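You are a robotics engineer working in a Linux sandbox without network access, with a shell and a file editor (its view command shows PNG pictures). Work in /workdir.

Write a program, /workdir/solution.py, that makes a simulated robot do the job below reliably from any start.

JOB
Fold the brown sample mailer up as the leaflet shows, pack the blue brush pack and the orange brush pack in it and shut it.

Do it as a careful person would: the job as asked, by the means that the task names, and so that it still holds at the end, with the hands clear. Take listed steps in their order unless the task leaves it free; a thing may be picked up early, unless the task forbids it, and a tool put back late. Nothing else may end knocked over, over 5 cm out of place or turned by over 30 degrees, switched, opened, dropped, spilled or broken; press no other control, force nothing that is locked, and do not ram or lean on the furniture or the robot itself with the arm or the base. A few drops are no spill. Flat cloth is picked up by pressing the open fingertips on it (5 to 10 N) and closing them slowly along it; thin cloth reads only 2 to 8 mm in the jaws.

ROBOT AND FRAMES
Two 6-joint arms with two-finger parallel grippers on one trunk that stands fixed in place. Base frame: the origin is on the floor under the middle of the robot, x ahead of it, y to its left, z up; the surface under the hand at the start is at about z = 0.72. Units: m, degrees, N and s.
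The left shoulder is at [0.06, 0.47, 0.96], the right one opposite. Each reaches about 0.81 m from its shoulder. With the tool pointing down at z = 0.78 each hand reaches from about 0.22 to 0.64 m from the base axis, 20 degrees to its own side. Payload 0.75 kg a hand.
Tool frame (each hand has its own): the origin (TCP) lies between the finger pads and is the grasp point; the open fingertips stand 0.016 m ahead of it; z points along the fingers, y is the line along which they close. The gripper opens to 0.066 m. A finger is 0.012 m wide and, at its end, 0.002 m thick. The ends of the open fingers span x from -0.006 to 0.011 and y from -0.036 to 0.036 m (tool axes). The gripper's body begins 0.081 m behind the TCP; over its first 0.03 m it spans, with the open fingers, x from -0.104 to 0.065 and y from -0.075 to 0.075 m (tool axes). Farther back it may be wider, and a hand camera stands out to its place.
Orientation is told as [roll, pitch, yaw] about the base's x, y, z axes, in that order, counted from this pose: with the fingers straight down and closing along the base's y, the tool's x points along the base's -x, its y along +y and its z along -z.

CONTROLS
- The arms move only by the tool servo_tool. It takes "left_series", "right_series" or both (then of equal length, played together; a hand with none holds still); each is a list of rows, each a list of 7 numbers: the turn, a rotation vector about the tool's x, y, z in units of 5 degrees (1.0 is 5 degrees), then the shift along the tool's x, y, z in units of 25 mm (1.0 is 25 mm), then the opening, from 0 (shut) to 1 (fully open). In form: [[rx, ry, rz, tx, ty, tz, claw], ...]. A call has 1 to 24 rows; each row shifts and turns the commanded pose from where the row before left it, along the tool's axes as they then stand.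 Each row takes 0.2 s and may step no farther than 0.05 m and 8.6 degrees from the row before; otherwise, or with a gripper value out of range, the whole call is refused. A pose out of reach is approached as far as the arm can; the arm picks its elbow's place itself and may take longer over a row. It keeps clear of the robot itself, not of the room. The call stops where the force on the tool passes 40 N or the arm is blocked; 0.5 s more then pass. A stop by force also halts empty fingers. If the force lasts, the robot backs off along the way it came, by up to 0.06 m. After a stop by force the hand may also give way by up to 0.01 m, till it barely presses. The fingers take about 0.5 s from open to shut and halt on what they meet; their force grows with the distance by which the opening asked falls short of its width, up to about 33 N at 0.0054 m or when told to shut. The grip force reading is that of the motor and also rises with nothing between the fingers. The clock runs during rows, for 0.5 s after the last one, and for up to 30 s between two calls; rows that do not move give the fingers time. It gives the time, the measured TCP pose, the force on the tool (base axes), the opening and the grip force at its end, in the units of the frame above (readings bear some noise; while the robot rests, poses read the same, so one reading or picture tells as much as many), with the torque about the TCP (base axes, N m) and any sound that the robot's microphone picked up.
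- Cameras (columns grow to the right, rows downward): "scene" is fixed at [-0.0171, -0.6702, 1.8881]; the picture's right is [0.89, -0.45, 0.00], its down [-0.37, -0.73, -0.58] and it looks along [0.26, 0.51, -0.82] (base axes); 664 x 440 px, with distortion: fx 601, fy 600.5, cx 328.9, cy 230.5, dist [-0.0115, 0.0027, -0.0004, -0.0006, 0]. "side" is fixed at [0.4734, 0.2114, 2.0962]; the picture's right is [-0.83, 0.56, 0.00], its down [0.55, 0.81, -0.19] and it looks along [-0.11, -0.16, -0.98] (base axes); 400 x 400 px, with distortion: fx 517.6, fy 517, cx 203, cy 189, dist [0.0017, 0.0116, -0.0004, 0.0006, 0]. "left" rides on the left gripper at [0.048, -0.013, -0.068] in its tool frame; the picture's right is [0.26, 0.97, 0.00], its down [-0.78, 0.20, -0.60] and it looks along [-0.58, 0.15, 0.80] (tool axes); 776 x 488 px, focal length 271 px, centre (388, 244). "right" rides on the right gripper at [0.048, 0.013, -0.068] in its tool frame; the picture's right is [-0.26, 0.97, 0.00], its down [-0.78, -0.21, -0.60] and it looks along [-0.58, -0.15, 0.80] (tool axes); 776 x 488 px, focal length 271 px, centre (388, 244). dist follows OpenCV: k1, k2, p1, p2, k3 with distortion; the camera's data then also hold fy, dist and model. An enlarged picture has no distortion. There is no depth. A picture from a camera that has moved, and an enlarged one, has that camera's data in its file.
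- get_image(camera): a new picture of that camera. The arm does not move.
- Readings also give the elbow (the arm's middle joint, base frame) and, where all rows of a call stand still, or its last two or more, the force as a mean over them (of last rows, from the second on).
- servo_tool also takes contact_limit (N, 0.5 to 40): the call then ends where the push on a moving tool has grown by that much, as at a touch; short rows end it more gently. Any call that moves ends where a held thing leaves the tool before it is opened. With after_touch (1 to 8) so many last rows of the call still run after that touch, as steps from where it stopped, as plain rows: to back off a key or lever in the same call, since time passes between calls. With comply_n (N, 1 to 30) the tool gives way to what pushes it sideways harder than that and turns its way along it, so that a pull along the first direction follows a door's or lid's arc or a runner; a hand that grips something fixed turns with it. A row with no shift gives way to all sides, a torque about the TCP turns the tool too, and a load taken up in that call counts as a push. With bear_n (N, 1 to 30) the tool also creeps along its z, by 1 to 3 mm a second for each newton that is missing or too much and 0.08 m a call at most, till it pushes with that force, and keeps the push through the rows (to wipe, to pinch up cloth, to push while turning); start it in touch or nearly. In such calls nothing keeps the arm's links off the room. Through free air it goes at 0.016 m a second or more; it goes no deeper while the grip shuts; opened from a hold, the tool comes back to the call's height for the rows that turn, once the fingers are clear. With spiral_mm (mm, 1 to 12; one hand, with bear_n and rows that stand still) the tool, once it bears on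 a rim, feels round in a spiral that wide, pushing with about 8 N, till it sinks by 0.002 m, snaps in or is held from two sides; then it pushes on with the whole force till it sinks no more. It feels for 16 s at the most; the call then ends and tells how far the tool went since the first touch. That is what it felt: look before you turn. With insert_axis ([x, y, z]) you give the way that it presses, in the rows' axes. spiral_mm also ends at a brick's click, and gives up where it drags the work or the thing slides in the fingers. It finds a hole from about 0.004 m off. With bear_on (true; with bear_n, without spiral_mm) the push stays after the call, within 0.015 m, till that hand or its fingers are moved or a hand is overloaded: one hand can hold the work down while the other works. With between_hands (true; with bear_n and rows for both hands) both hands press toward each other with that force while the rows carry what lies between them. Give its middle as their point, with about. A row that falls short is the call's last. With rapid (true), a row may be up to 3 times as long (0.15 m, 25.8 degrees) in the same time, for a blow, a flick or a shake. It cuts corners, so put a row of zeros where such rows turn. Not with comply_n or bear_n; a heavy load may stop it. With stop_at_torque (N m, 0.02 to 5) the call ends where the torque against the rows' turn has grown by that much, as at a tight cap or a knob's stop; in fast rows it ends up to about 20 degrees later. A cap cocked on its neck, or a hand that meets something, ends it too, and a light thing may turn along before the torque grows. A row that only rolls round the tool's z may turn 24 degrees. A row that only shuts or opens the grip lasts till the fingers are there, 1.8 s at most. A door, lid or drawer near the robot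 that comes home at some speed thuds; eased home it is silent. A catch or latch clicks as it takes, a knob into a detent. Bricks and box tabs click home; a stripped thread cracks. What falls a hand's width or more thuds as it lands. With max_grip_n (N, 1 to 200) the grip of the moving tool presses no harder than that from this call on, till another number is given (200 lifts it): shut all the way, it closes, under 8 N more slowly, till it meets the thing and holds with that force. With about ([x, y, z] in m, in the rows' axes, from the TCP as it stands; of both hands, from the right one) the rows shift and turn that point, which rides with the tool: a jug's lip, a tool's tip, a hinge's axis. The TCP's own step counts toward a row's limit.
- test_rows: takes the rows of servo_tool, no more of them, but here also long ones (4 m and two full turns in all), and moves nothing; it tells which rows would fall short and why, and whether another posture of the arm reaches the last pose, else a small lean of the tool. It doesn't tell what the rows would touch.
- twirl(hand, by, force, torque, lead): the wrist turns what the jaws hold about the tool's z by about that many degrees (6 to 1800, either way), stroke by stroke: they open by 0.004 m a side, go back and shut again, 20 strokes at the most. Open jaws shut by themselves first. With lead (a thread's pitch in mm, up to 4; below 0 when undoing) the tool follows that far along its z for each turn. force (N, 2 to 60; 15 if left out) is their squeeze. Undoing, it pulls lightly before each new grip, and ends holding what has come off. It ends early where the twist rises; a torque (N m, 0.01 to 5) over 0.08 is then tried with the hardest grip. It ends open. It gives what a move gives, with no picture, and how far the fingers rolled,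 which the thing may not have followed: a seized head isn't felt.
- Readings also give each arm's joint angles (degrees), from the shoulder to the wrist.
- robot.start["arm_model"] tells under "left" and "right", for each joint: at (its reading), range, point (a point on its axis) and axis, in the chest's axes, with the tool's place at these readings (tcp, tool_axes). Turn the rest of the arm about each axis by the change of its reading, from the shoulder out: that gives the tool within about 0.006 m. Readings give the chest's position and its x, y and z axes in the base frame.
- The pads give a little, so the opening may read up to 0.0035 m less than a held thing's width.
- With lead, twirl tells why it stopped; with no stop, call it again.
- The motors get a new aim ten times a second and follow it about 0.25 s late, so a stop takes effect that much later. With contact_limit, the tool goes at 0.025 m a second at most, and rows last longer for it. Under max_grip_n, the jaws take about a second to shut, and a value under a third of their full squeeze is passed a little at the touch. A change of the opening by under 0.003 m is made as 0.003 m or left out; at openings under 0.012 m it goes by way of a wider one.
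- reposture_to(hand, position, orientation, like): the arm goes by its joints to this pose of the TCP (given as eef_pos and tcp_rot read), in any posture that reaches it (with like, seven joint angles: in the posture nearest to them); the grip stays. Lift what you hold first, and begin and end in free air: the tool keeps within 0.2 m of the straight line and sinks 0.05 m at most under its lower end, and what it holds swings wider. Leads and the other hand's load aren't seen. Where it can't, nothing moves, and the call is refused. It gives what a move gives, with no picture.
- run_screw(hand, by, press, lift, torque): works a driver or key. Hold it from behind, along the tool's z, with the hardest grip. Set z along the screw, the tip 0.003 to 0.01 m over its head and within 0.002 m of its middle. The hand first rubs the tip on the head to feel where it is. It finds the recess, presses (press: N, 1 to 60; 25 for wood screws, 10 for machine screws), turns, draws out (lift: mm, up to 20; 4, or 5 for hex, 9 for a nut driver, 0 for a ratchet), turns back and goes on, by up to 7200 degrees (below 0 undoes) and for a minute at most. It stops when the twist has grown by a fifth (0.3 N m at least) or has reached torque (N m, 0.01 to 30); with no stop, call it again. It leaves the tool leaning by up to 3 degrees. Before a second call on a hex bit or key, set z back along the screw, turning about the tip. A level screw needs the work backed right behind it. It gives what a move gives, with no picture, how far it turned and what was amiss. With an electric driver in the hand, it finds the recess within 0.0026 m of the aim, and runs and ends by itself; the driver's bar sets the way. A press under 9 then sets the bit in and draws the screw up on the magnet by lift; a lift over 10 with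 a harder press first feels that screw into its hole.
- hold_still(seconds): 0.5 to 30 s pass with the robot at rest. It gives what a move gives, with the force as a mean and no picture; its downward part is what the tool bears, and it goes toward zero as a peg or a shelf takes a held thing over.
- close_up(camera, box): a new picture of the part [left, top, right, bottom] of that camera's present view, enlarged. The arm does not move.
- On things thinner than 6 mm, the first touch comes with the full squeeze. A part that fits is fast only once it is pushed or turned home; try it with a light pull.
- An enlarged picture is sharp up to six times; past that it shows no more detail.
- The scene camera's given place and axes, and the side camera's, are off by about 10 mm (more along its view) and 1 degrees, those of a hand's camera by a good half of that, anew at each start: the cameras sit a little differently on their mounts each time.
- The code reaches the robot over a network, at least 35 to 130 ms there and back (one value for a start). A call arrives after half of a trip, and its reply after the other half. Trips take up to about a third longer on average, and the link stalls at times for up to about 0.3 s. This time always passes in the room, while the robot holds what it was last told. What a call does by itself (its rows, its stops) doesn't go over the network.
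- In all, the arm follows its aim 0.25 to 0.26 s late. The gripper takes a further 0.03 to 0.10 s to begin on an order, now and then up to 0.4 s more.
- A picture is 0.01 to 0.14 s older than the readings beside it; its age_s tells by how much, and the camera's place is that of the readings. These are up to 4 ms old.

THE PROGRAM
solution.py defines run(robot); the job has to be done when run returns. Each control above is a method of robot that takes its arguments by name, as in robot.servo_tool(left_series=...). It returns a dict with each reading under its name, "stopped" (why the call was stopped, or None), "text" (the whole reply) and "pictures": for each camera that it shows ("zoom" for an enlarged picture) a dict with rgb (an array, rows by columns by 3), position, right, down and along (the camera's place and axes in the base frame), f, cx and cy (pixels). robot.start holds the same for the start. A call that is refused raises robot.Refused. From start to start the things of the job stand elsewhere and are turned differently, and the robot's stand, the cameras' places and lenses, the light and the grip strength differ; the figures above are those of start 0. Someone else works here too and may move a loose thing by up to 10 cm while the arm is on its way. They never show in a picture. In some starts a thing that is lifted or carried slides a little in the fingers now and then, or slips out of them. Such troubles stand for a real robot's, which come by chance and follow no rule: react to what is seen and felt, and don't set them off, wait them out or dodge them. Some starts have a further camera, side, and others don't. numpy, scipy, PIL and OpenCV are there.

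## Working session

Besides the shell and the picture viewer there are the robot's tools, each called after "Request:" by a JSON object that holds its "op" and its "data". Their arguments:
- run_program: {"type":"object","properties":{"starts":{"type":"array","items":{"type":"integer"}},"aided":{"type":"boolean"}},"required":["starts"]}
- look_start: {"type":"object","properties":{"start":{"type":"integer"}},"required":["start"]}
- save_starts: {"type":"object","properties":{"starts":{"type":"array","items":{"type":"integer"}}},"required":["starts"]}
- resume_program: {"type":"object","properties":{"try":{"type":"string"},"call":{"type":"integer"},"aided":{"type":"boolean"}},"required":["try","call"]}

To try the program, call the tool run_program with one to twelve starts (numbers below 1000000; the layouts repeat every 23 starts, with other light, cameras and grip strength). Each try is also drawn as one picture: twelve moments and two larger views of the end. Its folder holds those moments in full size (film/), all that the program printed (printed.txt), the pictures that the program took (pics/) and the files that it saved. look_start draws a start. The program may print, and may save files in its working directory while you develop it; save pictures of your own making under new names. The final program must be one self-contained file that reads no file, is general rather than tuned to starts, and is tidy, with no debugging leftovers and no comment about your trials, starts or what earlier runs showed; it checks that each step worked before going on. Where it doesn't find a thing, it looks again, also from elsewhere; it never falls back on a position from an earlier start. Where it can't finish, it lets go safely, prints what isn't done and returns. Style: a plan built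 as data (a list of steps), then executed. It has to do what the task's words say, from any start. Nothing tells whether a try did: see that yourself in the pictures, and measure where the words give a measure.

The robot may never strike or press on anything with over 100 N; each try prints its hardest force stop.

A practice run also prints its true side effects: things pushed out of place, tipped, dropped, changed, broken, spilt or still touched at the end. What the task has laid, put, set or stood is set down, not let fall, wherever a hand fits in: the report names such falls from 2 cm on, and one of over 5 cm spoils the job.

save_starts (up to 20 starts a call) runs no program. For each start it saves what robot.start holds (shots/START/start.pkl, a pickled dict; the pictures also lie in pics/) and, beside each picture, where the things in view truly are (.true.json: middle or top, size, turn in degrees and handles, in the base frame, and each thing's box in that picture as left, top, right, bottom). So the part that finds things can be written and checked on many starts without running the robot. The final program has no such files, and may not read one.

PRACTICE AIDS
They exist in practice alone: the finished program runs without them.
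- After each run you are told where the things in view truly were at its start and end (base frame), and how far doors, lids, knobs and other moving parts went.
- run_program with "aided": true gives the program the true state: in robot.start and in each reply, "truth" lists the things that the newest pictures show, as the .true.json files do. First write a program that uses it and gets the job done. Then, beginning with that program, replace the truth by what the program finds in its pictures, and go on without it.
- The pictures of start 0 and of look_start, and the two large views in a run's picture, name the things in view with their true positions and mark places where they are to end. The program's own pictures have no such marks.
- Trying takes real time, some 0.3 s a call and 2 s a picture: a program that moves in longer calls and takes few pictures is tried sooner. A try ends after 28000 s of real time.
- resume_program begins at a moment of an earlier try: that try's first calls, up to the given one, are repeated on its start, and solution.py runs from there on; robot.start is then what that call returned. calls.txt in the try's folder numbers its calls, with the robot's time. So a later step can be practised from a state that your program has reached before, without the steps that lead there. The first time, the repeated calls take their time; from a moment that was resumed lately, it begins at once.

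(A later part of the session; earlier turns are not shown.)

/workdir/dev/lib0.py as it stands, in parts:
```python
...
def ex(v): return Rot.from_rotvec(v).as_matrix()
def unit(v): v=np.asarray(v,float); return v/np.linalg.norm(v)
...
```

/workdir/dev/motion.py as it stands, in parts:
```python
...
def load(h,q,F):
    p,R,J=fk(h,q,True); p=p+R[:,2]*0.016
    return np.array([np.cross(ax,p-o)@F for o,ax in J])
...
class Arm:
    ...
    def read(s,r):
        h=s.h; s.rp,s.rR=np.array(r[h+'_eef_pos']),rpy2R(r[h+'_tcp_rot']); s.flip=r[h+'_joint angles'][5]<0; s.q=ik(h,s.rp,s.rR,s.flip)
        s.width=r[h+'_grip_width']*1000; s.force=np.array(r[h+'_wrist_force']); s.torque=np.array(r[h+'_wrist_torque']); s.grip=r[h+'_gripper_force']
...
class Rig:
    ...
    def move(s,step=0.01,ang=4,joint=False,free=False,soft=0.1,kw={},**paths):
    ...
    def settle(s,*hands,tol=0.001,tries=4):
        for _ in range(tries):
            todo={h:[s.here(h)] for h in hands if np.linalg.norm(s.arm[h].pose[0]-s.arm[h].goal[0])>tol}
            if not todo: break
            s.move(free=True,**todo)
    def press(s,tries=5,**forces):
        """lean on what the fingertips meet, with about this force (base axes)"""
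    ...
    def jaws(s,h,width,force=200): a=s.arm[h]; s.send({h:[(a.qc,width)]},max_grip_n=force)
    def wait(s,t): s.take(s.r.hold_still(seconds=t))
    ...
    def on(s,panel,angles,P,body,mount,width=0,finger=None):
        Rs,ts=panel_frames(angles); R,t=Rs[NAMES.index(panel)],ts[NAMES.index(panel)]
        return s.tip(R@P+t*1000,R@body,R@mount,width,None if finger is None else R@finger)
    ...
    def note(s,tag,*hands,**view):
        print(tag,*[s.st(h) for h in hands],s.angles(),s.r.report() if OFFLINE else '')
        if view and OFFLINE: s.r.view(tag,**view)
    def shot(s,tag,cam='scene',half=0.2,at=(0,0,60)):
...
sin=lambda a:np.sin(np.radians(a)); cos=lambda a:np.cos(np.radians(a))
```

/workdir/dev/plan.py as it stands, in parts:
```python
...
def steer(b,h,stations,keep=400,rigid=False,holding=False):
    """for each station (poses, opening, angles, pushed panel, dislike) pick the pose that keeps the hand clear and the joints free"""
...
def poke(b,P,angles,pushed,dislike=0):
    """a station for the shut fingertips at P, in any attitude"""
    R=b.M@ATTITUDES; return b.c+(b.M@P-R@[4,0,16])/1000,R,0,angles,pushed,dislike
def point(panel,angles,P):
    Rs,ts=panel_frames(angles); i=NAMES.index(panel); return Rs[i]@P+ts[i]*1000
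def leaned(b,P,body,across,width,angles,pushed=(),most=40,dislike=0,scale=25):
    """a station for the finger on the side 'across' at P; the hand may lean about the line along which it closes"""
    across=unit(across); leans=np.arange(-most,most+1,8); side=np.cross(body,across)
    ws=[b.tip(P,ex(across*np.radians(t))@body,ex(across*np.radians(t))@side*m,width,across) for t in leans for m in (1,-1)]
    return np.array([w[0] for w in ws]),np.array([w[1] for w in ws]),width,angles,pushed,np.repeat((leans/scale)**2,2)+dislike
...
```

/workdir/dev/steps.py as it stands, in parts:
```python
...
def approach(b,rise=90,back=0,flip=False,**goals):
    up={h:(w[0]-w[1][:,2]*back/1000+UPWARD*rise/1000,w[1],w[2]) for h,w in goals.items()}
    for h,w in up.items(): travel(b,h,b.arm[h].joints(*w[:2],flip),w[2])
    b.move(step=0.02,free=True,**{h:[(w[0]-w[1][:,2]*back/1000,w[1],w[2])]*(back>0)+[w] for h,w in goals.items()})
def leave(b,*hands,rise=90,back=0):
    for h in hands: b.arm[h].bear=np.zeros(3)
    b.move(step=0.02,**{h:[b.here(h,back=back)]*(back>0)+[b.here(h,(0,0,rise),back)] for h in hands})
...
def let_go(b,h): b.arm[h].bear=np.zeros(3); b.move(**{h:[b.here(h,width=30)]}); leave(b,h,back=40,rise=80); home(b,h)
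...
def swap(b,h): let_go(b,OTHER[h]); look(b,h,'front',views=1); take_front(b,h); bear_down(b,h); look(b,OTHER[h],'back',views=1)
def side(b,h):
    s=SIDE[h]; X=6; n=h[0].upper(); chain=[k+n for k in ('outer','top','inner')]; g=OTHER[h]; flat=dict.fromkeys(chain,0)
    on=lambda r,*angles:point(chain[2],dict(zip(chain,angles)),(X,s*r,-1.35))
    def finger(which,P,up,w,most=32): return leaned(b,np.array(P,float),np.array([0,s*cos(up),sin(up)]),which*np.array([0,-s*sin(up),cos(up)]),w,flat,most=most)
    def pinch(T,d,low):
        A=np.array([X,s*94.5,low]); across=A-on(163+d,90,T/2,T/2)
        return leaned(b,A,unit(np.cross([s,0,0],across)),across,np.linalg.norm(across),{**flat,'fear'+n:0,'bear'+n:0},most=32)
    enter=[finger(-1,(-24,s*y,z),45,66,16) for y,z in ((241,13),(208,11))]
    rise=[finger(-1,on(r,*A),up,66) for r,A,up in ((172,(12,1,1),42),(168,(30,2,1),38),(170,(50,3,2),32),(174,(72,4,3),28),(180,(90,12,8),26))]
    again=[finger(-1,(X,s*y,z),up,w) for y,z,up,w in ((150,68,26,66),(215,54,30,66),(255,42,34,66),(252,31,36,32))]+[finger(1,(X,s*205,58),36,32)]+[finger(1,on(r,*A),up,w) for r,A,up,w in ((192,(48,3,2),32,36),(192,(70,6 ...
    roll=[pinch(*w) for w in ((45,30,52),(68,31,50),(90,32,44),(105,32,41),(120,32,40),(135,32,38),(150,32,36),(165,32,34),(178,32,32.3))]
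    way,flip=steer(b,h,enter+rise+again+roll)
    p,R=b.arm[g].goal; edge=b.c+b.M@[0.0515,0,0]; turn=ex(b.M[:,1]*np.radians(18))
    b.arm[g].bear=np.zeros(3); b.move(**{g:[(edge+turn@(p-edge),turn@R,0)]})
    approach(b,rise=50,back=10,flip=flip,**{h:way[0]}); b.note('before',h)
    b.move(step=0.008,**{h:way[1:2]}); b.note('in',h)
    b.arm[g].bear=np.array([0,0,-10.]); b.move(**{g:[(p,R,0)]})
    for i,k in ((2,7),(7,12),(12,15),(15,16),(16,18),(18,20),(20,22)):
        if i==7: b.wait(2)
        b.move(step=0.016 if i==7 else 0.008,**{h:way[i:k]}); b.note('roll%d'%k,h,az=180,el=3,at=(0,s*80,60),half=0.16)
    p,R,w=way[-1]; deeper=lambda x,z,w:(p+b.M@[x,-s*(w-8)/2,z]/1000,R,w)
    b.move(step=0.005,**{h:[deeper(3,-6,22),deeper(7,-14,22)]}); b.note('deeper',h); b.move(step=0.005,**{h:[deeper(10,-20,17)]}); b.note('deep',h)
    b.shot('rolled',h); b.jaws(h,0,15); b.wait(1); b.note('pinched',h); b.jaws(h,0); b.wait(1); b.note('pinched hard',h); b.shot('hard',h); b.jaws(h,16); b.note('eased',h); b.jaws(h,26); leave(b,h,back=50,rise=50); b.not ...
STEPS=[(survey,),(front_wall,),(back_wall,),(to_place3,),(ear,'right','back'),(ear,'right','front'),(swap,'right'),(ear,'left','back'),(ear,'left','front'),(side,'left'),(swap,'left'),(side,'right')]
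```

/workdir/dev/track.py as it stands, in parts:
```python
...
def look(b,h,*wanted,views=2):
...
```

View /workdir/runs/047_start12/v34_hard_left.png

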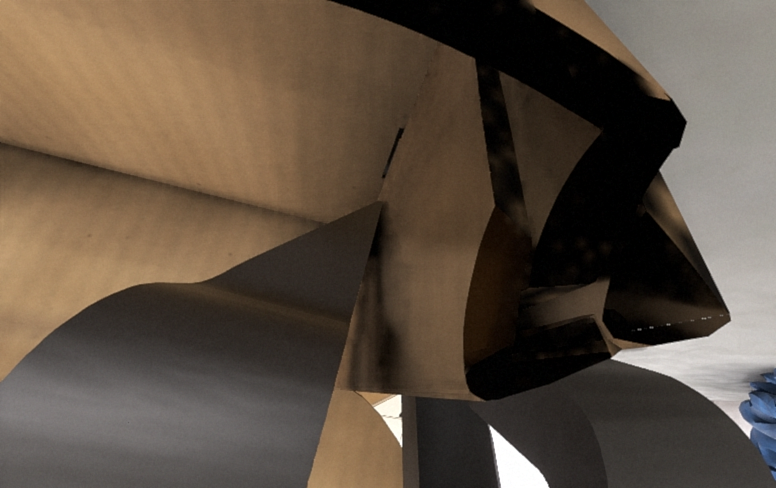

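View /workdir/runs/047_start12/film.png

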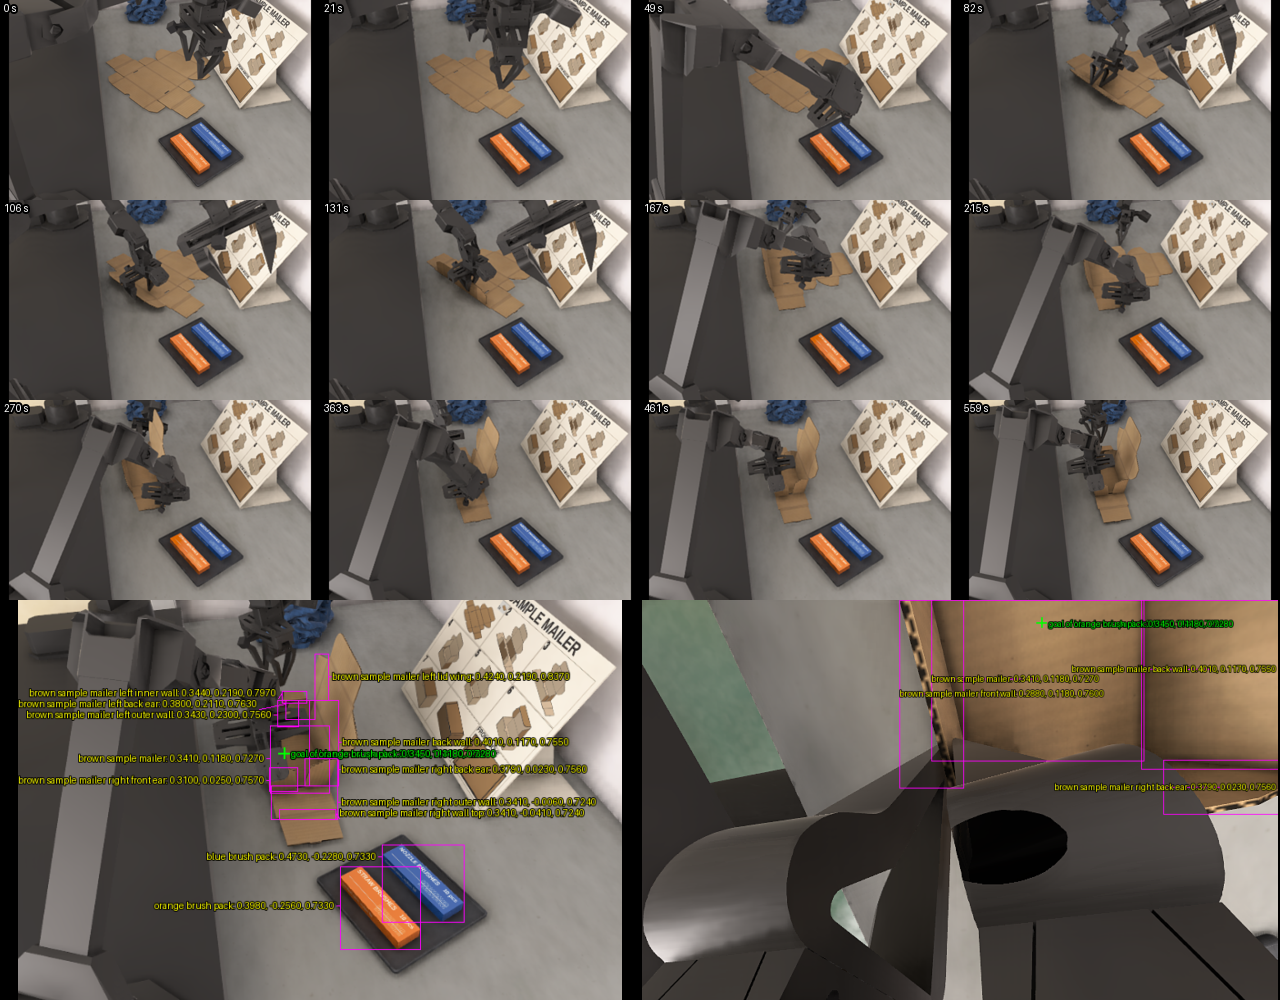

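```bash
cd /workdir/runs/046_start12; grep -v "shot\|steer\|travel\|vs truth" log.txt | cut -c1-170 | sed -n 1,95p
```

```text
== 0 survey 0.0 0 real 0
scene [ 0.372   0.088  30.0022] 0.8941392 0.7136842
== 1 front_wall 57.5 35 real 90
pressed l[-79   0   0] F[-1 -6 19] w60  |m [0 0] 1 t0 
bite l[-77   1   0] F[-1 -7 20] w55  |m [-1  1] 1 t0 
rolled l[-69   2  23] F[-2  4 20] w46 front=50 |m [1 2] 1 t0 
let go l[-51   3  58] F[-1  1 -1] w66 front=24 |m [2 1] 1 t0 
pressed l[-81 -43   1] F[ 0 -1 10] w66  |m [0 0] 1 t0 
crimp l[-79 -39   1] F[ 0 -4  1] w56  |m [-1  3] -0 t0 
crimp l[-79 -39   4] F[-3 -1  2] w48 front=29 |m [2 3] -0 t0 
crimp l[-77 -40   7] F[-4  0  5] w42 front=34 |m [4 3] 1 t0 
crimp l[-72 -41  11] F[-3  3  6] w34 front=43 |m [5 3] 1 t0 
  ! stopped in row 4 (left hand): the held thing left the tool; the commanded pose is now the measured one
  ! stopped in row 1 (left hand): the held thing left the tool; the commanded pose is now the measured one
crimp l[-63 -44  13] F[-1 -1  3] w24 front=59 |m [6 0] 1 t0 
  ! stopped in row 4 (left hand): the held thing left the tool; the commanded pose is now the measured one
crimp l[-55 -43  11] F[0 0 3] w14 front=72 |m [5 1] -0 t0 
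  ! stopped in row 4 (left hand): the held thing left the tool; the commanded pose is now the measured one
crimp l[-52 -44  10] F[-1  3  6] w5 front=83 |m [1 0] -0 t0 
pinched l[-51 -44   9] F[-2  5  7] w2 front=89 |m [1 1] -0 t0 
carried to [ 0.335  0.18  -2.   ] l[-47 -47  10] F[ 2 -4  3] w2  |m [ 5 -3] 0 t0 
over l[-41 -41   7] F[-8  5 11] w10 front=127 |m [4 0] -1 t0 
off l[-51 -40   2] F[ 3 -2  2] w40 front=71 |m [11  0] 0 t0 
== 2 back_wall 163.0 92 real 258
pressed l[ 82 115   1] F[ 5  0 20] w55  |m [ 0 -1] 1 t0 
bite l[ 81 114   1] F[ 2 -2 19] w46  |m [ 0 -1] 1 t0 
rolled l[ 81 108  19] F[ 1  1 17] w43 bearL=47 |m [ 0 -1] 1 t0 
let go l[80 91 56] F[-1  1 -1] w66 bearL=23 |m [ 0 -1] 1 t0 
before l[ 97 136  34] F[0 0 1] w66  |m [0 0] 1 t0 
ear gripped l[98 98 15] F[-3 -2  2] w2 bearL=44 outerR=1 |m [0 0] 1 t2 
roll l[ 37 101  48] F[-1 -7  0] w2 back=102 bearL=-2 outerR=-2 innerR=1 |m [-3  0] 2 t1 
rest l[ 70 104  44] F[ 1  1 -2] w40 back=51 bearL=12 outerR=-0 |m [-3  1] 1 t0 
wall gripped l[85 81 43] F[-2  2  2] w2 bearL=3 |m [0 0] 1 t0 
roll l[25 80 49] F[-1 -1  6] w2 back=120 bearL=2 |m [ 2 -1] 1 t0 
open l[ 4 85 38] F[1 0 0] w51 back=117 bearL=4 |m [-1 -1] 2 t0 
push l[-2 86 23] F[ 3 -1  4] w51 back=134 lid=1 bearL=0 |m [-1 -1] 2 t0 
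pressed l[-5 86 18] F[ 6  0 14] w52 back=142 bearL=-14 bearR=-12 |m [-1 -1] 2 t0 
off l[40 85 51] F[-3  0  1] w55 back=83 bearL=-2 bearR=-1 |m [-5 -1] 3 t0 
done l[ 58 158 175] F[ 2  1 -2] w55 innerR=0 |m [-5 -3] 3 t0 
== 3 to_place3 286.9 148 real 495
front gripped l[-64  55  44] F[2 3 9] w3 front=76 back=82 |m [-1 -1] 1 t0 
carried to [0.345 0.12  0.   ] l[-53  57  45] F[-2  5  6] w2 front=88 back=79 |m [0 0] 0 t0 
== 4 ear right back 307.1 160 real 532
start r[  80 -158   49] F[-2 -2  2] w0  |m [ 0 -1] 1 t0 
ear in r[ 25 -60  25] F[-2 -3  2] w0 back=74 bearR=140 |m [ 0 -1] 1 t0 
ear done r[  16 -140  110] F[ 3  1 -2] w0 bearR=80 |m [ 0 -1] 1 t0 
== 5 ear right front 345.4 175 real 625
start r[ -81 -159   49] F[-2 -2  2] w0  |m [0 0] 1 t0 
ear in r[-25 -61  25] F[-2 -3  1] w0 fearR=143 |m [0 0] 1 t0 
ear done r[ -15 -140  111] F[ 2  2 -3] w0 fearR=83 |m [0 0] 1 t0 
== 6 swap right 380.9 188 real 710
front gripped r[-63 -52  46] F[2 0 3] w2 front=81 |m [-4  1] 1 t0 
== 7 ear left back 405.7 202 real 755
start l[ 79 157  47] F[-3  0  2] w0 front=88 |m [0 1] 1 t0 
ear in l[24 62 23] F[-3  3  2] w0 bearL=139 |m [0 1] 1 t0 
ear done l[ 15 140 110] F[ 0  0 -2] w0 bearL=80 |m [0 1] 1 t0 
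== 8 ear left front 448.0 216 real 858
start l[-81 159  47] F[-1 -1  2] w0  |m [0 0] 1 t0 
ear in l[-25  62  25] F[-2  0  2] w0 fearL=145 |m [ 2 -2] -0 t0 
ear done l[-14 140 112] F[ 1  0 -3] w0 fearL=83 |m [ 2 -2] -0 t0 
== 9 side left 491.3 230 real 957
before l[-24 218  35] F[-1  0  1] w66 front=87 |m [4 0] 1 t18 
in l[-23 186  34] F[-1  3  1] w66  |m [ 5 -1] 1 t18 
roll7 l[  8  72 119] F[ 0  1 -2] w66 fearL=90 bearL=90 outerL=90 topL=5 innerL=3 |m [ 2 -6] -0 t0 
roll12 l[ 11 214  47] F[ 2  0 -2] w32 fearL=83 bearL=80 outerL=47 topL=1 innerL=1 |m [ 1 -5] -0 t0 
roll15 l[ 5 95 77] F[-3  2  1] w45 fearL=90 bearL=90 outerL=90 topL=4 innerL=3 |m [ 1 -5] 1 t0 
roll16 l[ 7 83 74] F[-1  3 -2] w48 topL=21 innerL=12 |m [ 1 -5] 1 t0 
roll18 l[ 9 74 63] F[0 2 1] w48 bearL=94 topL=56 innerL=18 |m [ 1 -5] -0 t0 
roll20 l[ 8 75 50] F[-1  2  4] w36 bearL=92 outerL=88 topL=72 innerL=42 |m [ 1 -5] -0 t0 
  ! stopped in row 8 (left hand): the held thing left the tool; the commanded pose is now the measured one
roll22 l[ 8 80 40] F[-2  2  4] w24 back=75 bearL=89 topL=64 innerL=87 |m [ 0 -5] -0 t0 
roll24 l[ 8 84 39] F[-2 -3 10] w13 outerL=90 topL=59 innerL=111 |m [ 1 -5] -0 t0 
pinched l[ 8 85 38] F[-2  0 12] w8 back=77 bearL=90 topL=56 innerL=122 |m [ 1 -5] -0 t0 
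side done l[-15  89 130] F[ 0  1 -3] w26 fearL=83 bearL=80 outerL=52 topL=37 innerL=69 |m [-4 -1] 2 t1 
end 553.1 258 real 1117
```

```bash
cd /workdir/dev; cat sim.py | cut -c1-260 | sed -n 1,110p; cat drv.py
```

```text
"""My own rough model of the cell, built from measurements; used to check motions before trying them."""
import sys,time,copy,mujoco
for _f in ('lib0','kin','model'): exec(open(f'/workdir/dev/{_f}.py').read())
from scipy.spatial import ConvexHull
LAY=json.load(open('/workdir/dev/lay.json'))
SIM_KP=np.array([2.7,4.8,4.5,1.5,2.8,0.5]); SIM_SAG=np.array([0,0.2,0.13,0.3,0.3,0]); SIM_PLAY=np.array([0.19,0.45,0.1,0.22,0.27,0.22]); SIM_PL=np.array([0,0.1,0.1,0,0,0])
LONG={'front':'front wall','back':'back wall','lid':'lid','tuck':'tuck flap'}
for n,s in (('L','left'),('R','right')):
    for k,v in dict(fear='front ear',bear='back ear',wing='lid wing',outer='outer wall',top='wall top',inner='inner wall').items(): LONG[k+n]=s+' '+v
HLEN=dict(front=180,back=180,lid=164,tuck=157,fear=58,bear=58,wing=91,outer=106,top=97,inner=97)
EAR='ear'
def V(a): return ' '.join('%.6f'%x for x in np.ravel(a))
def build(lay,mu_t,mu_f,mu_c):
    mesh=[]; 
    def panel(n):
        par,h,ax,o=PANELS[n]; o=np.array(o,float)
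        if n.startswith('inner'): o=np.array([p for p in o if abs(p[1])<226]); o[:,1]=np.clip(o[:,1],-224.4,224.4)
        o=o[ConvexHull(o).vertices]; area=ConvexHull(o).volume*1e-6
        v=np.array([(*p,z) for p in o for z in (-1.35,1.35)])/1000; mesh.append(f'<mesh name="{n}" vertex="{V(v)}"/>')
        g=f'<geom name="{n}" type="mesh" mesh="{n}" mass="{area*0.7}" friction="{mu_c}" rgba=".7 .5 .3 1"/>'
        if n=='front':
            g=''
            for k,o in enumerate(([(-51.5,90),(-113.9,90),(-113.9,11.5),(-105,7),(-51.5,7)],[(-51.5,-90),(-113.9,-90),(-113.9,-11.5),(-105,-7),(-51.5,-7)],[(-51.5,7),(-104.5,7),(-104.5,-7),(-51.5,-7)])):
                v=np.array([(*p,z) for p in o for z in (-1.35,1.35)])/1000; mesh.append(f'<mesh name="front{k}" vertex="{V(v)}"/>'); g+=f'<geom name="front{k}" type="mesh" mesh="front{k}" mass="{ConvexHull(o).volume*0.7e-6}" friction="{mu_c}" rgba=".7 .5 .3 1"
        if n=='floor': g=f'<geom name="floor" type="box" size=".0515 .0933 .00135" mass="{area*0.7}" friction="{mu_c}" rgba=".7 .5 .3 1"/>'
        kids=''.join(panel(m) for m in NAMES if PANELS[m][0]==n)
        if par is None:
            x,y,a=lay['m']; return f'<body name="floor" pos="{x} {y} .72135" euler="0 0 {a}"><freejoint name="floor"/>{g}{kids}</body>'
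        k=0.16*(HLEN[n.rstrip('LR')]/106)**0.5
        return f'<body name="{n}"><joint name="{n}" pos="{h[0]/1000} {h[1]/1000} 0" axis="{ax[0]} {ax[1]} 0" stiffness="{k}" damping="{k*0.03}" armature="4e-5" range="-1.0 {2.8 if n[1:4]==EAR else 2.46}" solreflimit=".005 1" solimplimit=".99 .999 .001"/>{g}{ki
    blank=panel('floor')
    for sg,nm in ((1,'p'),(-1,'m')):
        v=[(x,sg*y,z) for z,xs,ys in ((16,(-1,9),(0,2)),(-4,(-9,16),(0,10.6))) for x in xs for y in ys]; mesh.append(f'<mesh name="tip{nm}" vertex="{V(np.array(v)/1000)}"/>')
        v=[(x,sg*y,z) for z,xs,ys in ((-4,(-9,16),(1,10.6)),(-40,(-24,30),(4.4,26)),(-50,(-28,34),(5,26)),(-70,(-28,34),(6.7,26))) for x in xs for y in ys]; mesh.append(f'<mesh name="fin{nm}" vertex="{V(np.array(v)/1000)}"/>')
    arms=''; act=''; eq=''; exc=''
    for h,sg in (('left',1),('right',-1)):
        J=lambda i,ax:f'<joint name="{h}{i}" axis="{ax}" armature="{0.25 if i<3 else 0.04}" solreffriction=".004 1" solimpfriction=".999 .9999 .001" frictionloss="0.1"/>'
        C=f'contype="{2 if sg>0 else 4}" conaffinity="{5 if sg>0 else 3}" friction="{mu_f}" rgba="{".3 .3 .5 1" if sg>0 else ".3 .5 .3 1"}" density="300" priority="1" solref=".004 1" solimp=".99 .998 .001"'
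        fing=''.join(f'<body name="{h}f{nm}" gravcomp="1"><joint name="{h}f{nm}" type="slide" axis="0 {s} 0" range="0 .033" armature="0.5" damping="1"/><geom name="{h}.tip{nm}" type="mesh" mesh="tip{nm}" {C}/><geom name="{h}.fin{nm}" type="mesh" mesh="fin{nm}"
        arms+=f'''<body name="{h}0" pos=".06 {.47*sg} .96" gravcomp="1">{J(0,f"0 0 {-sg}")}<inertial pos="0 0 0" mass=".5" diaginertia=".01 .01 .01"/>
<body gravcomp="1">{J(1,"0 1 0")}<geom name="{h}.upper" type="box" pos="0 0 .15" size=".02 .04 .15" {C}/><body pos=".06 0 .3" gravcomp="1">{J(2,"0 1 0")}<geom name="{h}.fore" type="box" pos="0 0 .1" size=".025 .04 .1" {C}/>
<body pos="0 0 .3" gravcomp="1">{J(3,f"0 0 {-sg}")}<geom name="{h}.fore2" type="box" pos="0 0 -.04" size=".025 .04 .06" {C}/><body gravcomp="1">{J(4,"0 1 0")}<geom name="{h}.wrist" type="box" pos="0 0 .035" size=".03 .04 .04" {C}/>
<body name="{h}" pos="0 0 {HAND}" gravcomp="1">{J(5,f"0 0 {-sg}")}<geom name="{h}.rail" type="box" pos="0 0 -.085" size=".03 .076 .015" {C}/><geom name="{h}.motor" type="box" pos="0 0 -.115" size=".03 .035 .015" {C}/>
<geom name="{h}.cam" type="box" pos=".048 {-sg*0.013} -.0835" size=".018 .014 .012" {C}/><geom name="{h}.mount" type="box" pos="-.067 0 -.108" size=".037 .024 .027" {C}/>{fing}</body></body></body></body></body></body>'''
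        for i in range(6): act+=f'<position name="{h}{i}" joint="{h}{i}" kp="{SIM_KP[i]*57.3}" kv="{SIM_KP[i]*57.3*0.08}"/>'
        act+=f'<position name="{h}g" joint="{h}fp" kp="24000" kv="300" forcerange="-66 66"/>'
        eq+=f'<joint joint1="{h}fp" joint2="{h}fm" solref=".004 1" solimp=".99 .999 .001"/>'; exc+=f'<exclude body1="{h}fp" body2="{h}fm"/>'
    P=S_POINT[:,:2]@ex([0,0,lay['m'][2]])[:2,:2].T+lay['m'][:2]; lo,hi=P[:,0].min()-0.012,P[:,0].max()+0.025
    x,y,a=lay['tray']
    things=f'<body name="tray" pos="{x} {y} .722" euler="0 0 {np.radians(a)}"><freejoint/><geom name="tray" type="box" size=".085 .095 .002" mass=".12" rgba=".15 .15 .15 1"/>'
    things+=''.join(f'<geom name="tray.{i}" type="box" pos="{p}" size="{s}" mass=".005" rgba=".15 .15 .15 1"/>' for i,(p,s) in enumerate((('.083 0 .004','.002 .095 .002'),('-.083 0 .004','.002 .095 .002'),('0 .093 .004','.085 .002 .002'),('0 -.093 .004','.085 
    for (x,y,a),n,c in zip(lay['packs'],('blue','orange'),('.2 .3 .8 1','.9 .4 .1 1')): things+=f'<body name="{n}" pos="{x} {y} .733" euler="0 0 {np.radians(a)}"><freejoint/><geom name="{n}" type="box" size=".0675 .019 .009" mass=".03" rgba="{c}"/></body>'
    return f'''<mujoco><compiler angle="radian" autolimits="true"/><option timestep="0.002" integrator="implicitfast" cone="elliptic" impratio="10" iterations="30" noslip_iterations="3" tolerance="1e-7"><flag multiccd="enable"/></option>
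<default><geom solref=".006 1" solimp=".95 .99 .001" friction="{mu_c}"/></default><asset>{"".join(mesh)}</asset><worldbody>
<geom name="table" type="plane" pos="{lo+.4} .1 .72" size=".4 .8 .002" friction="{mu_t}" rgba=".75 .75 .75 1"/><geom name="platform" type="box" pos="0.04 0 .70" size=".12 .6 .133" rgba=".4 .4 .4 1"/>
<geom name="leaflet" type="box" pos="{hi+.047} .15 .865" euler="0 .3 0" size=".002 .25 .15" rgba="1 1 .9 1"/>{blank}{things}{arms}</worldbody><actuator>{act}</actuator><equality>{eq}</equality><contact>{exc}</contact></mujoco>'''
class Robot:
    class Refused(Exception): pass
    def __init__(s,n,err=0,seed=0,mu_t=0.5,mu_f=0.5,mu_c=0.5):
        s.m=m=mujoco.MjModel.from_xml_string(build(LAY[n],mu_t,mu_f,mu_c)); s.d=d=mujoco.MjData(m); rng=np.random.default_rng(seed)
        s.hq=np.array([m.joint(k).qposadr[0] for k in HINGES]); s.set=np.zeros(len(HINGES)); s.latched=set(); s.worked=np.zeros(len(HINGES)); s.hj=np.array([m.joint(k).id for k in HINGES]); s.k0=m.jnt_stiffness[s.hj].copy()
        s.qi={h:np.array([m.joint(h+str(i)).qposadr[0] for i in range(6)]) for h in ('left','right')}; s.vi={h:np.array([m.joint(h+str(i)).dofadr[0] for i in range(6)]) for h in s.qi}
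        s.ai={h:m.actuator(h+'0').id for h in s.qi}; s.bias={h:rng.normal(0,1,6)*err*np.array([.08,.08,.08,.2,.2,.4]) for h in s.qi}
        s.cmd={'left':(np.array([.33,.12,1.04]),R0),'right':(np.array([.39,-.25,1.04]),R0)}; s.aim={}; s.now={}; s.claw={}; s.jaw={}; s.hits={}; s.label=''; s.calls=0; s.frames=[]
        for h in s.qi:
            s.aim[h]=ik(h,*s.cmd[h]); s.now[h]=s.aim[h].copy(); d.qpos[s.qi[h]]=np.radians(s.aim[h]+s.bias[h]); s.claw[h]=1; s.jaw[h]=0.033
            for k in 'pm': d.qpos[m.joint(h+'f'+k).qposadr[0]]=0.033
        s.gname=[m.geom(i).name.replace('front0','front').replace('front1','front').replace('front2','front') for i in range(m.ngeom)]; s.maxgrip={h:200 for h in s.qi}
        s.wait(0.5); d.time=0; s.start=s.reply(None)
    def state(s): return copy.deepcopy(({k:v for k,v in s.__dict__.items() if k not in('m','d','frames','start')},s.d.qpos.copy(),s.d.qvel.copy(),s.d.time))
    def restore(s,st): s.__dict__.update(copy.deepcopy(st[0])); s.d.qpos[:]=st[1]; s.d.qvel[:]=st[2]; s.d.time=st[3]; s.wait(0.1); s.start=s.reply(None)
    def wait(s,T):
        m,d=s.m,s.d
        for _ in range(int(round(T/0.1))):
            ff={}
            for h in s.qi:
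                g=gravity(h,s.now[h]); ff[h]=SIM_SAG*g+np.array([0,0.15,-0.1,0,0,0])+s.bias[h]; m.dof_frictionloss[s.vi[h]]=SIM_KP*(SIM_PLAY+SIM_PL*abs(g))
                F=min(45,s.maxgrip[h]); m.actuator_forcerange[s.ai[h]+6]=(-F,66)
            for k in range(5):
                for h in s.qi:
                    s.now[h]+=(s.aim[h]-s.now[h])*0.16; d.ctrl[s.ai[h]:s.ai[h]+6]=np.radians(s.now[h]+ff[h])
                    v=0.0013 if s.maxgrip[h]>100 else 0.0006
                    s.jaw[h]+=np.clip((s.claw[h]*0.033 if s.claw[h]>0.001 else -0.003)-s.jaw[h],-v,v); d.ctrl[s.ai[h]+6]=s.jaw[h]
                th=np.degrees(d.qpos[s.hq]); e=th-s.set
                up=0.53*th-4; dn=th+np.maximum(8,0.3*s.set+8)
                s.set=np.where(e>0,np.maximum(s.set,up),np.minimum(s.set,dn)); s.set+=np.where(e>0,np.maximum(0.6*th-s.set,0),0)*0.02/2
                s.worked=np.maximum(s.worked,th); m.jnt_stiffness[s.hj]=s.k0*(0.5+1.25*np.exp(-s.worked/30))
                for n in 'LR':
                    i=[HINGES.index(k+n) for k in ('outer','top','inner')]
                    if n not in s.latched and th[i[0]]>84 and th[i].sum()>268 and th[i[1:]].sum()>176: s.latched.add(n); s.sound='click'
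                    if n in s.latched: s.set[i]=(92,92,92)
                m.qpos_spring[s.hq]=np.radians(s.set); mujoco.mj_step(m,d,10)
            s.scan()
    def scan(s):
        f=np.zeros(6); s.F={h:np.zeros(3) for h in s.qi}; tot={}
        for i,(a,b) in enumerate(s.d.contact.geom):
            A,B=s.gname[a],s.gname[b]; arm=[x.split('.')[0] in s.qi for x in (A,B)]
            if not any(arm) and not any(x.startswith(('tray','leaflet','platform')) for x in (A,B)): continue
            mujoco.mj_contactForce(s.m,s.d,i,f); F=s.d.contact.frame[i].reshape(3,3).T@f[:3]
            if arm[0]: s.F[A.split('.')[0]]-=F
            if arm[1]: s.F[B.split('.')[0]]+=F
            if not any(arm) and {A.split('.')[0],B.split('.')[0]}<={'tray','table','blue','orange'}: continue
            k=tuple(x for x in ((A,B) if arm[0] else (B,A))); tot[k]=tot.get(k,0)+f[0]
        for k,v in tot.items(): s.hits[k]=max(s.hits.get(k,0),v)
        s.touch=tot
    def report(s):
        t=' '.join('%s>%s:%.0f'%(a.replace('left','L').replace('right','R'),b,v) for (a,b),v in s.hits.items() if v>0.15); s.hits={}; return t
    def truth(s):
        d=s.d; out=[]
        for n,nm,off in (('floor','brown sample mailer',-90),('blue','blue brush pack',0),('orange','orange brush pack',0),('tray','black sample tray',0)):
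import sys,os,traceback
import sim
for _f in ('lib0','kin','model','motion','plan','see','look','track','steps'): exec(compile(open(f'/workdir/dev/{_f}.py').read(),_f,'exec'))
OFFLINE=True
if os.environ.get('X'): exec(compile(open('/workdir/dev/'+os.environ['X']+'.py').read(),'x','exec'))
n,a,z=map(int,sys.argv[1:4]); kw=eval('dict(%s)'%(sys.argv[4] if len(sys.argv)>4 else ''))
r=sim.Robot(n,**kw); b=Rig(r); os.makedirs('/tmp/ck',exist_ok=True)
if a:
    st,d=pickle.load(open(f'/tmp/ck/{n}_{a}.pkl','rb')); r.restore(st); b.__dict__.update(d)
try:
    for i in range(a,min(z,len(STEPS))):
        print('==',i,STEPS[i][0].__name__,*STEPS[i][1:],'t=%.0f calls=%d'%(r.d.time,r.calls)); STEPS[i][0](b,*STEPS[i][1:])
        pickle.dump((r.state(),{k:v for k,v in b.__dict__.items() if k!='r'}),open(f'/tmp/ck/{n}_{i+1}.pkl','wb'))
except Exception: print(traceback.format_exc(limit=-4)); b.note('fail',*HANDS,az=200)
if r.frames: r.frames=r.frames[-16:]; r.sheet()
```

```bash
cd /workdir/dev; cat > /tmp/q.py <<'E'
import pickle,numpy as np
for f in ('lib0','kin','model'): exec(open(f'/workdir/dev/{f}.py').read())
for f in ('v33_rolled_left','v34_hard_left'):
    d=pickle.load(open(f'/workdir/runs/047_start12/{f}.pkl','rb')); T=d['T']; m=T['']; M=ex([0,0,np.radians(m['yaw']+90)]); c=np.array(m['centre'])
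    for k in ('','left outer wall','left wall top','left inner wall','left back ear','left front ear','back wall','front wall'):
        t=T[k]; print(k,{a:b for a,b in t.items() if a not in('name','box')} if f[2]=='4' else '',((np.array(t.get('centre',t.get('middle')))-[*c[:2],0.72])@M*1000).round(1))
E
python3 /tmp/q.py | cut -c1-420; cat /workdir/runs/047_start12/calls.txt | tail -12 | cut -c1-150
```

```text
  [0. 0. 2.]
left outer wall  [ 0.1 93.1 33. ]
left wall top  [ 0.2 91.1 67. ]
left inner wall  [-0.2 81.1 38. ]
left back ear  [36.3 90.  36. ]
left front ear  [-30.7  89.5  33. ]
back wall  [59.1  0.1 33. ]
front wall  [-53.   -0.8  33. ]
 {'centre': [0.349, 0.11, 0.723], 'size': [0.186, 0.103, 0.003], 'yaw': -93.0, 'tilt': 1, 'foot_top_z': [0.72, 0.725]} [0. 0. 3.]
left outer wall {'centre': [0.354, 0.203, 0.753], 'moves': 'turns', 'axis': [1.0, -0.05, 0.0], 'pivot': [0.354, 0.203, 0.721], 'now': 90.4, 'shut_open': [90.0, 0.0]} [ 0.1 93.1 33. ]
left wall top {'centre': [0.354, 0.2, 0.786], 'moves': 'turns', 'axis': [1.0, -0.05, 0.0], 'pivot': [0.354, 0.203, 0.784], 'now': 57.4, 'shut_open': [90.0, 0.0]} [ 0.3 90.1 66. ]
left inner wall {'centre': [0.354, 0.197, 0.757], 'handles': [[0.354, 0.197, 0.734]], 'moves': 'turns', 'axis': [1.0, -0.05, 0.0], 'pivot': [0.354, 0.197, 0.788], 'now': 122.0, 'shut_open': [90.0, 0.0]} [ 0.4 87.1 37. ]
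left back ear {'centre': [0.39, 0.198, 0.756], 'handles': [[0.373, 0.199, 0.756]], 'moves': 'turns', 'axis': [0.22, 0.0, 0.97], 'pivot': [0.412, 0.197, 0.753], 'now': 90.0, 'shut_open': [90.0, 0.0]} [36.3 90.  36. ]
left front ear {'centre': [0.323, 0.201, 0.753], 'handles': [[0.34, 0.201, 0.75]], 'moves': 'turns', 'axis': [0.07, -0.02, -1.0], 'pivot': [0.3, 0.203, 0.754], 'now': 89.9, 'shut_open': [90.0, 0.0]} [-30.7  89.5  33. ]
back wall {'centre': [0.408, 0.107, 0.754], 'moves': 'turns', 'axis': [-0.05, -1.0, 0.01], 'pivot': [0.4, 0.107, 0.723], 'now': 77.1, 'shut_open': [90.0, 0.0]} [59.1  0.1 34. ]
front wall {'centre': [0.295, 0.113, 0.754], 'moves': 'turns', 'axis': [0.05, 1.0, -0.01], 'pivot': [0.298, 0.112, 0.723], 'now': 85.9, 'shut_open': [90.0, 0.0]} [-54.1   0.2  34. ]
252 540.1 s servo_tool
253 541.8 s hold_still
254 541.9 s get_image
255 544.2 s servo_tool
256 545.6 s servo_tool
257 548.4 s servo_tool
258 550.8 s reposture_to
259 553.6 s reposture_to
260 555.1 s servo_tool
261 555.2 s get_image
262 558.9 s reposture_to
263 559.0 s get_image
```

View /workdir/runs/047_start12/v33_rolled_left.png

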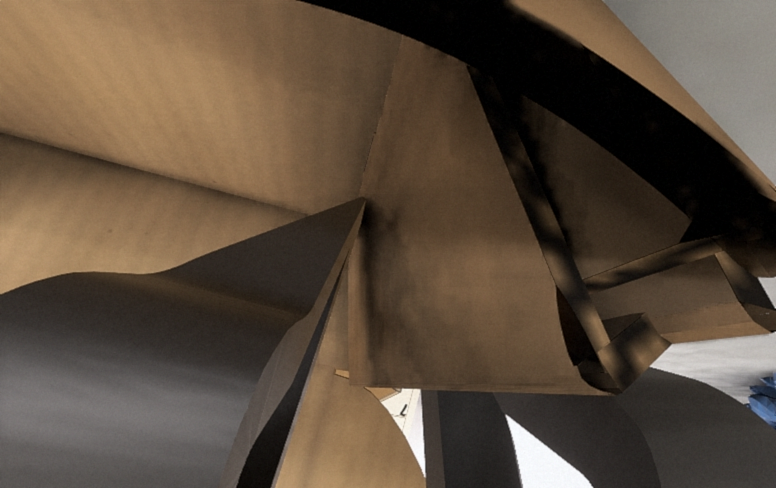

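```bash
cd /workdir/dev; cp steps.py steps_old2.py; python3 - <<'E'
s=open('steps.py').read()
i=s.index('def side(b,h):'); j=s.index('STEPS=[')
new='''def chain(h): return [k+h[0].upper() for k in ('outer','top','inner')]
def on_flap(h,r,*angles,X=6): return point(chain(h)[2],dict(zip(chain(h),angles)),(X,SIDE[h]*r,-1.35))
def flap_finger(b,h,which,P,up,w,most=32):
    s=SIDE[h]; return leaned(b,np.array(P,float),np.array([0,s*cos(up),sin(up)]),which*np.array([0,-s*sin(up),cos(up)]),w,dict.fromkeys(chain(h),0),most=most)
def raise_wall(b,h):
    s=SIDE[h]; g=OTHER[h]; finger=lambda *v:flap_finger(b,h,-1,*v)
    enter=[finger((-24,s*y,z),45,66,16) for y,z in ((241,13),(208,11))]
    rise=[finger(on_flap(h,r,*A),up,66) for r,A,up in ((172,(12,1,1),42),(168,(30,2,1),38),(170,(50,3,2),32),(174,(72,4,3),28),(180,(90,9,6),26))]
    away=[finger((6,s*y,z),up,66) for y,z,up in ((150,68,26),(215,60,30),(240,75,34))]
    way,flip=steer(b,h,enter+rise+away)
    p,R=b.arm[g].goal; edge=b.c+b.M@[0.0515,0,0]; turn=ex(b.M[:,1]*np.radians(18))
    b.arm[g].bear=np.zeros(3); b.move(**{g:[(edge+turn@(p-edge),turn@R,0)]})
    approach(b,rise=50,back=10,flip=flip,**{h:way[0]}); b.note('before',h)
    b.move(step=0.008,**{h:way[1:2]}); b.note('in',h)
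    b.arm[g].bear=np.array([0,0,-10.]); b.move(**{g:[(p,R,0)]})
    b.move(step=0.008,**{h:way[2:7]}); b.note('up',h); b.wait(2); b.move(step=0.016,**{h:way[7:]}); leave(b,h,rise=70); b.note('raised',h); look(b,h,chain(h)[0],views=1)
def take_ears(b,h):
    s=SIDE[h]; ears=dict.fromkeys(['fear'+h[0].upper(),'bear'+h[0].upper()],0); lean=22; body=np.array([-sin(lean),0,cos(lean)])
    at=lambda z,w,y=90:leaned(b,np.array([8,s*(y+w/2),z]),body,np.array([0,s,0.]),w,{**ears,'back':90},most=0)
    way,flip=steer(b,h,[at(62,40,94),at(24,40,94),at(24,2),at(9,2)],rigid=True)
    approach(b,rise=50,flip=flip,**{h:way[0]}); b.move(free=True,**{h:way[1:2]}); b.settle(h); b.move(kw={'max_grip_n':6},**{h:[way[2][:2]+(10,)]}); b.jaws(h,0,6); b.note('ears pinched',h)
    b.arm[h].bear=np.array([0,0,-6.]); b.move(step=0.003,**{h:[way[3][:2]+(0,)]}); b.note('wiped',h); b.jaws(h,0); b.note('ears held',h,az=90*s,el=10); b.shot('ears',h)
def roll_wall(b,h):
    s=SIDE[h]; X=4; n=h[0].upper(); finger=lambda *v:flap_finger(b,h,*v); on=lambda *v:on_flap(h,*v,X=X)
    def pinch(T,d,low):
        A=np.array([X,s*94.5,low]); across=A-on(163+d,90,T/2,T/2)
        return leaned(b,A,unit(np.cross([s,0,0],across)),across,np.linalg.norm(across),{**dict.fromkeys(chain(h),0),'fear'+n:0,'bear'+n:0},most=32)
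    again=[finger(-1,(X,s*y,z),up,w) for y,z,up,w in ((252,31,36,32),)]+[finger(1,(X,s*205,58),36,32)]+[finger(1,on(r,*A),up,w) for r,A,up,w in ((192,(48,3,2),32,36),(192,(70,6,4),27,42),(192,(88,12,8),22,46))]
    roll=[pinch(*w) for w in ((45,30,52),(68,31,50),(90,32,44),(105,32,41),(120,33,39),(135,35,36),(150,38,31),(165,41,26),(174,43,22),(179,44,20.4))]
    way,flip=steer(b,h,again+roll)
    approach(b,rise=70,back=10,flip=flip,**{h:way[0]}); b.note('before',h)
    for i,k in ((1,5),(5,7),(7,8),(8,9),(9,10),(10,11),(11,12),(12,13),(13,14),(14,15)):
        b.move(step=0.008,kw={'max_grip_n':200},**{h:way[i:k]}); b.note('roll%d'%k,h,az=180,el=3,at=(0,s*80,60),half=0.16)
    b.shot('rolled',h)
    for w in (6,0): b.jaws(h,w,10); b.wait(1); b.note('pinched',h)
def ridge(b,h):
    g=OTHER[h]; s=SIDE[h]; b.jaws(h,11); b.note('eased',h)
    b.arm[g].bear=np.zeros(3); b.jaws(g,30); leave(b,g,rise=70); b.note('holder off',h); b.jaws(g,0); b.look()
    A=dict.fromkeys(chain(h),0); way,flip=steer(b,g,[poke(b,np.array([-32,s*y,z]),A,[]) for y,z in ((70,85),(88,76),(88,66))],rigid=True)
    approach(b,rise=30,back=30,flip=flip,**{g:way[0]}); b.move(free=True,**{g:way[1:2]}); b.settle(g); b.move(step=0.003,**{g:way[2:]})
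    for F in (5,12,20,28): b.press(tries=2,**{g:(0,0,-F)}); b.note('ridge %d'%F,h,g,az=180,el=3)
    b.shot('ridge',h); leave(b,g,back=30,rise=30)
def off_wall(b,h): b.jaws(h,26); leave(b,h,back=50,rise=50); b.note('side done',h,az=200); look(b,h,*chain(h))
def regrip(b,h): let_go(b,h); b.look(); take_ears(b,h); b.look()
'''
s=s[:i]+new+s[j:]
s=s.replace("(side,'left'),(swap,'left'),(side,'right')]","(raise_wall,'left'),(regrip,'right'),(roll_wall,'left'),(ridge,'left'),(off_wall,'left')]")
open('steps.py','w').write(s)
E
ls /tmp/ck | grep "^12_"; timeout 550 python3 drv.py 12 9 14 2>&1 | cut -c1-220
```

```text
12_1.pkl
12_10.pkl
12_11.pkl
12_12.pkl
12_13.pkl
12_14.pkl
12_15.pkl
12_2.pkl
12_3.pkl
12_4.pkl
12_5.pkl
12_6.pkl
12_7.pkl
12_8.pkl
12_9.pkl
== 9 raise_wall left t=265 calls=128
   steer 2 False [20, 18, 23, 32, 40, 47, 32, 48, 61, 77] (45,90,0) (52,90,0) (64,90,0) (56,90,0)
before l[-24 218  36] F[0 0 0] w66 back=75 lid=2 |m [3 0] 0 t17 R.tipp>front:24 R.tipm>front:24
in l[-24 185  34] F[0 0 0] w66 outerL=1 topL=1 innerL=1 |m [3 0] 0 t17 R.tipp>front:22 R.tipm>front:23 L.finp>innerL:0
up l[  6  75 117] F[0 1 0] w66 back=81 lid=3 fearL=89 bearL=89 outerL=88 topL=9 innerL=7 |m [ 0 -2] 0 t0 R.tipp>front:24 R.tipm>front:26 L.finp>innerL:1 L.tipp>innerL:1
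raised l[  6 222 172] F[0 0 0] w66 back=83 fearL=84 bearL=80 outerL=48 topL=5 innerL=4 |m [-1 -1] 0 t0 R.tipp>front:24 R.tipm>front:24 L.tipp>innerL:1
== 10 regrip right t=290 calls=138
   steer 0 False [17, 14, 15, 15] (22,180,-180) (22,180,-180)
   travel right 3 16 [265.  41.]
ears pinched r[  8 -90  24] F[0 0 0] w3 front=78 fearR=90 bearR=90 |m [0 1] -0 t0 R.tipm>front:0 R.tipp>fearR:0 R.tipp>bearR:3 R.tipm>bearR:3
wiped r[  5 -92   5] F[-1 -1  4] w3 front=89 back=86 fearL=85 bearL=82 |m [-2  0] -0 t0 R.tipp>fearR:3 R.tipp>bearR:3 R.tipm>bearR:3 R.tipm>fearR:4 R.tipm>floor:4
ears held r[  5 -91   5] F[ 0 -1  3] w3  |m [-2  0] -0 t0 R.tipp>fearR:8 R.tipm>fearR:9 R.tipp>bearR:15 R.tipm>bearR:14 R.tipm>floor:2
== 11 roll_wall left t=312 calls=150
   steer 142 True [30, 31, 39, 42, 32, 20, 17, 17, 9, 10, 10, 17, 17, 14, 13] (54,100,6) (63,99,7) (49,122,17) (37,151,12) (16,-180,180)
   travel left 4 2 [61. 19.]
before l[  4 243  44] F[0 0 0] w32  |m [0 0] 0 t0 R.tipm>floor:2 R.tipp>fearR:9 R.tipm>fearR:9 R.tipp>bearR:15 R.tipm>bearR:14
roll5 l[ 4 96 77] F[0 1 0] w46 fearL=89 bearL=89 outerL=88 topL=12 innerL=9 |m [0 0] 0 t0 R.tipm>floor:3 R.tipp>fearR:9 R.tipm>fearR:9 R.tipp>bearR:14 R.tipm>bearR:13 L.tipm>innerL:1
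roll7 l[ 5 79 67] F[1 2 1] w47 fearL=90 bearL=90 outerL=91 topL=43 innerL=23 |m [0 0] 0 t0 R.tipm>floor:3 R.tipp>fearR:9 R.tipm>fearR:9 R.tipp>bearR:16 R.tipm>bearR:15 L.tipm>innerL:2 L.tipp>outerL:3
roll8 l[ 5 77 58] F[0 2 2] w46 topL=57 innerL=31 |m [0 0] 0 t0 R.tipm>floor:3 R.tipp>fearR:7 R.tipm>fearR:7 R.tipp>bearR:16 R.tipm>bearR:15 L.tipm>innerL:1 L.tipp>outerL:4
roll9 l[ 5 77 52] F[1 1 2] w43 topL=66 innerL=39 |m [0 0] 0 t0 R.tipm>floor:4 R.tipp>fearR:7 R.tipm>fearR:7 R.tipp>bearR:17 R.tipm>bearR:15 L.tipp>outerL:4 L.tipm>innerL:3
roll10 l[ 5 77 47] F[0 2 2] w39 topL=74 innerL=45 |m [0 0] 0 t0 R.tipm>floor:3 R.tipp>fearR:7 R.tipm>fearR:7 R.tipp>bearR:16 R.tipm>bearR:15 L.tipp>outerL:4 L.tipm>innerL:2
roll11 l[ 5 78 41] F[0 1 2] w34 topL=82 innerL=53 |m [0 0] 0 t0 R.tipm>floor:3 R.tipp>fearR:9 R.tipm>fearR:9 R.tipp>bearR:15 R.tipm>bearR:14 L.tipp>outerL:3 L.tipm>innerL:2
  ! stopped: force
Traceback (most recent call last):
  File "/workdir/dev/drv.py", line 12, in <module>
    print('==',i,STEPS[i][0].__name__,*STEPS[i][1:],'t=%.0f calls=%d'%(r.d.time,r.calls)); STEPS[i][0](b,*STEPS[i][1:])
                                                                                           ~~~~~~~~~~~^^^^^^^^^^^^^^^^^
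  File "steps", line 197, in roll_wall
  File "motion", line 90, in move
  File "motion", line 73, in send
Short: force

fail l[-16  61  38] F[-10  13  19] w63 r[  64 -126    8] F[ 17 -23   6] w4 front=86 topL=107 innerL=41 fearR=64 bearR=83 |m [ 13 -22] 28 t2 R.tipm>floor:6 R.tipp>fearR:26 R.tipm>fearR:21 R.tipp>bearR:17 R.tipm>bearR:17 L
```

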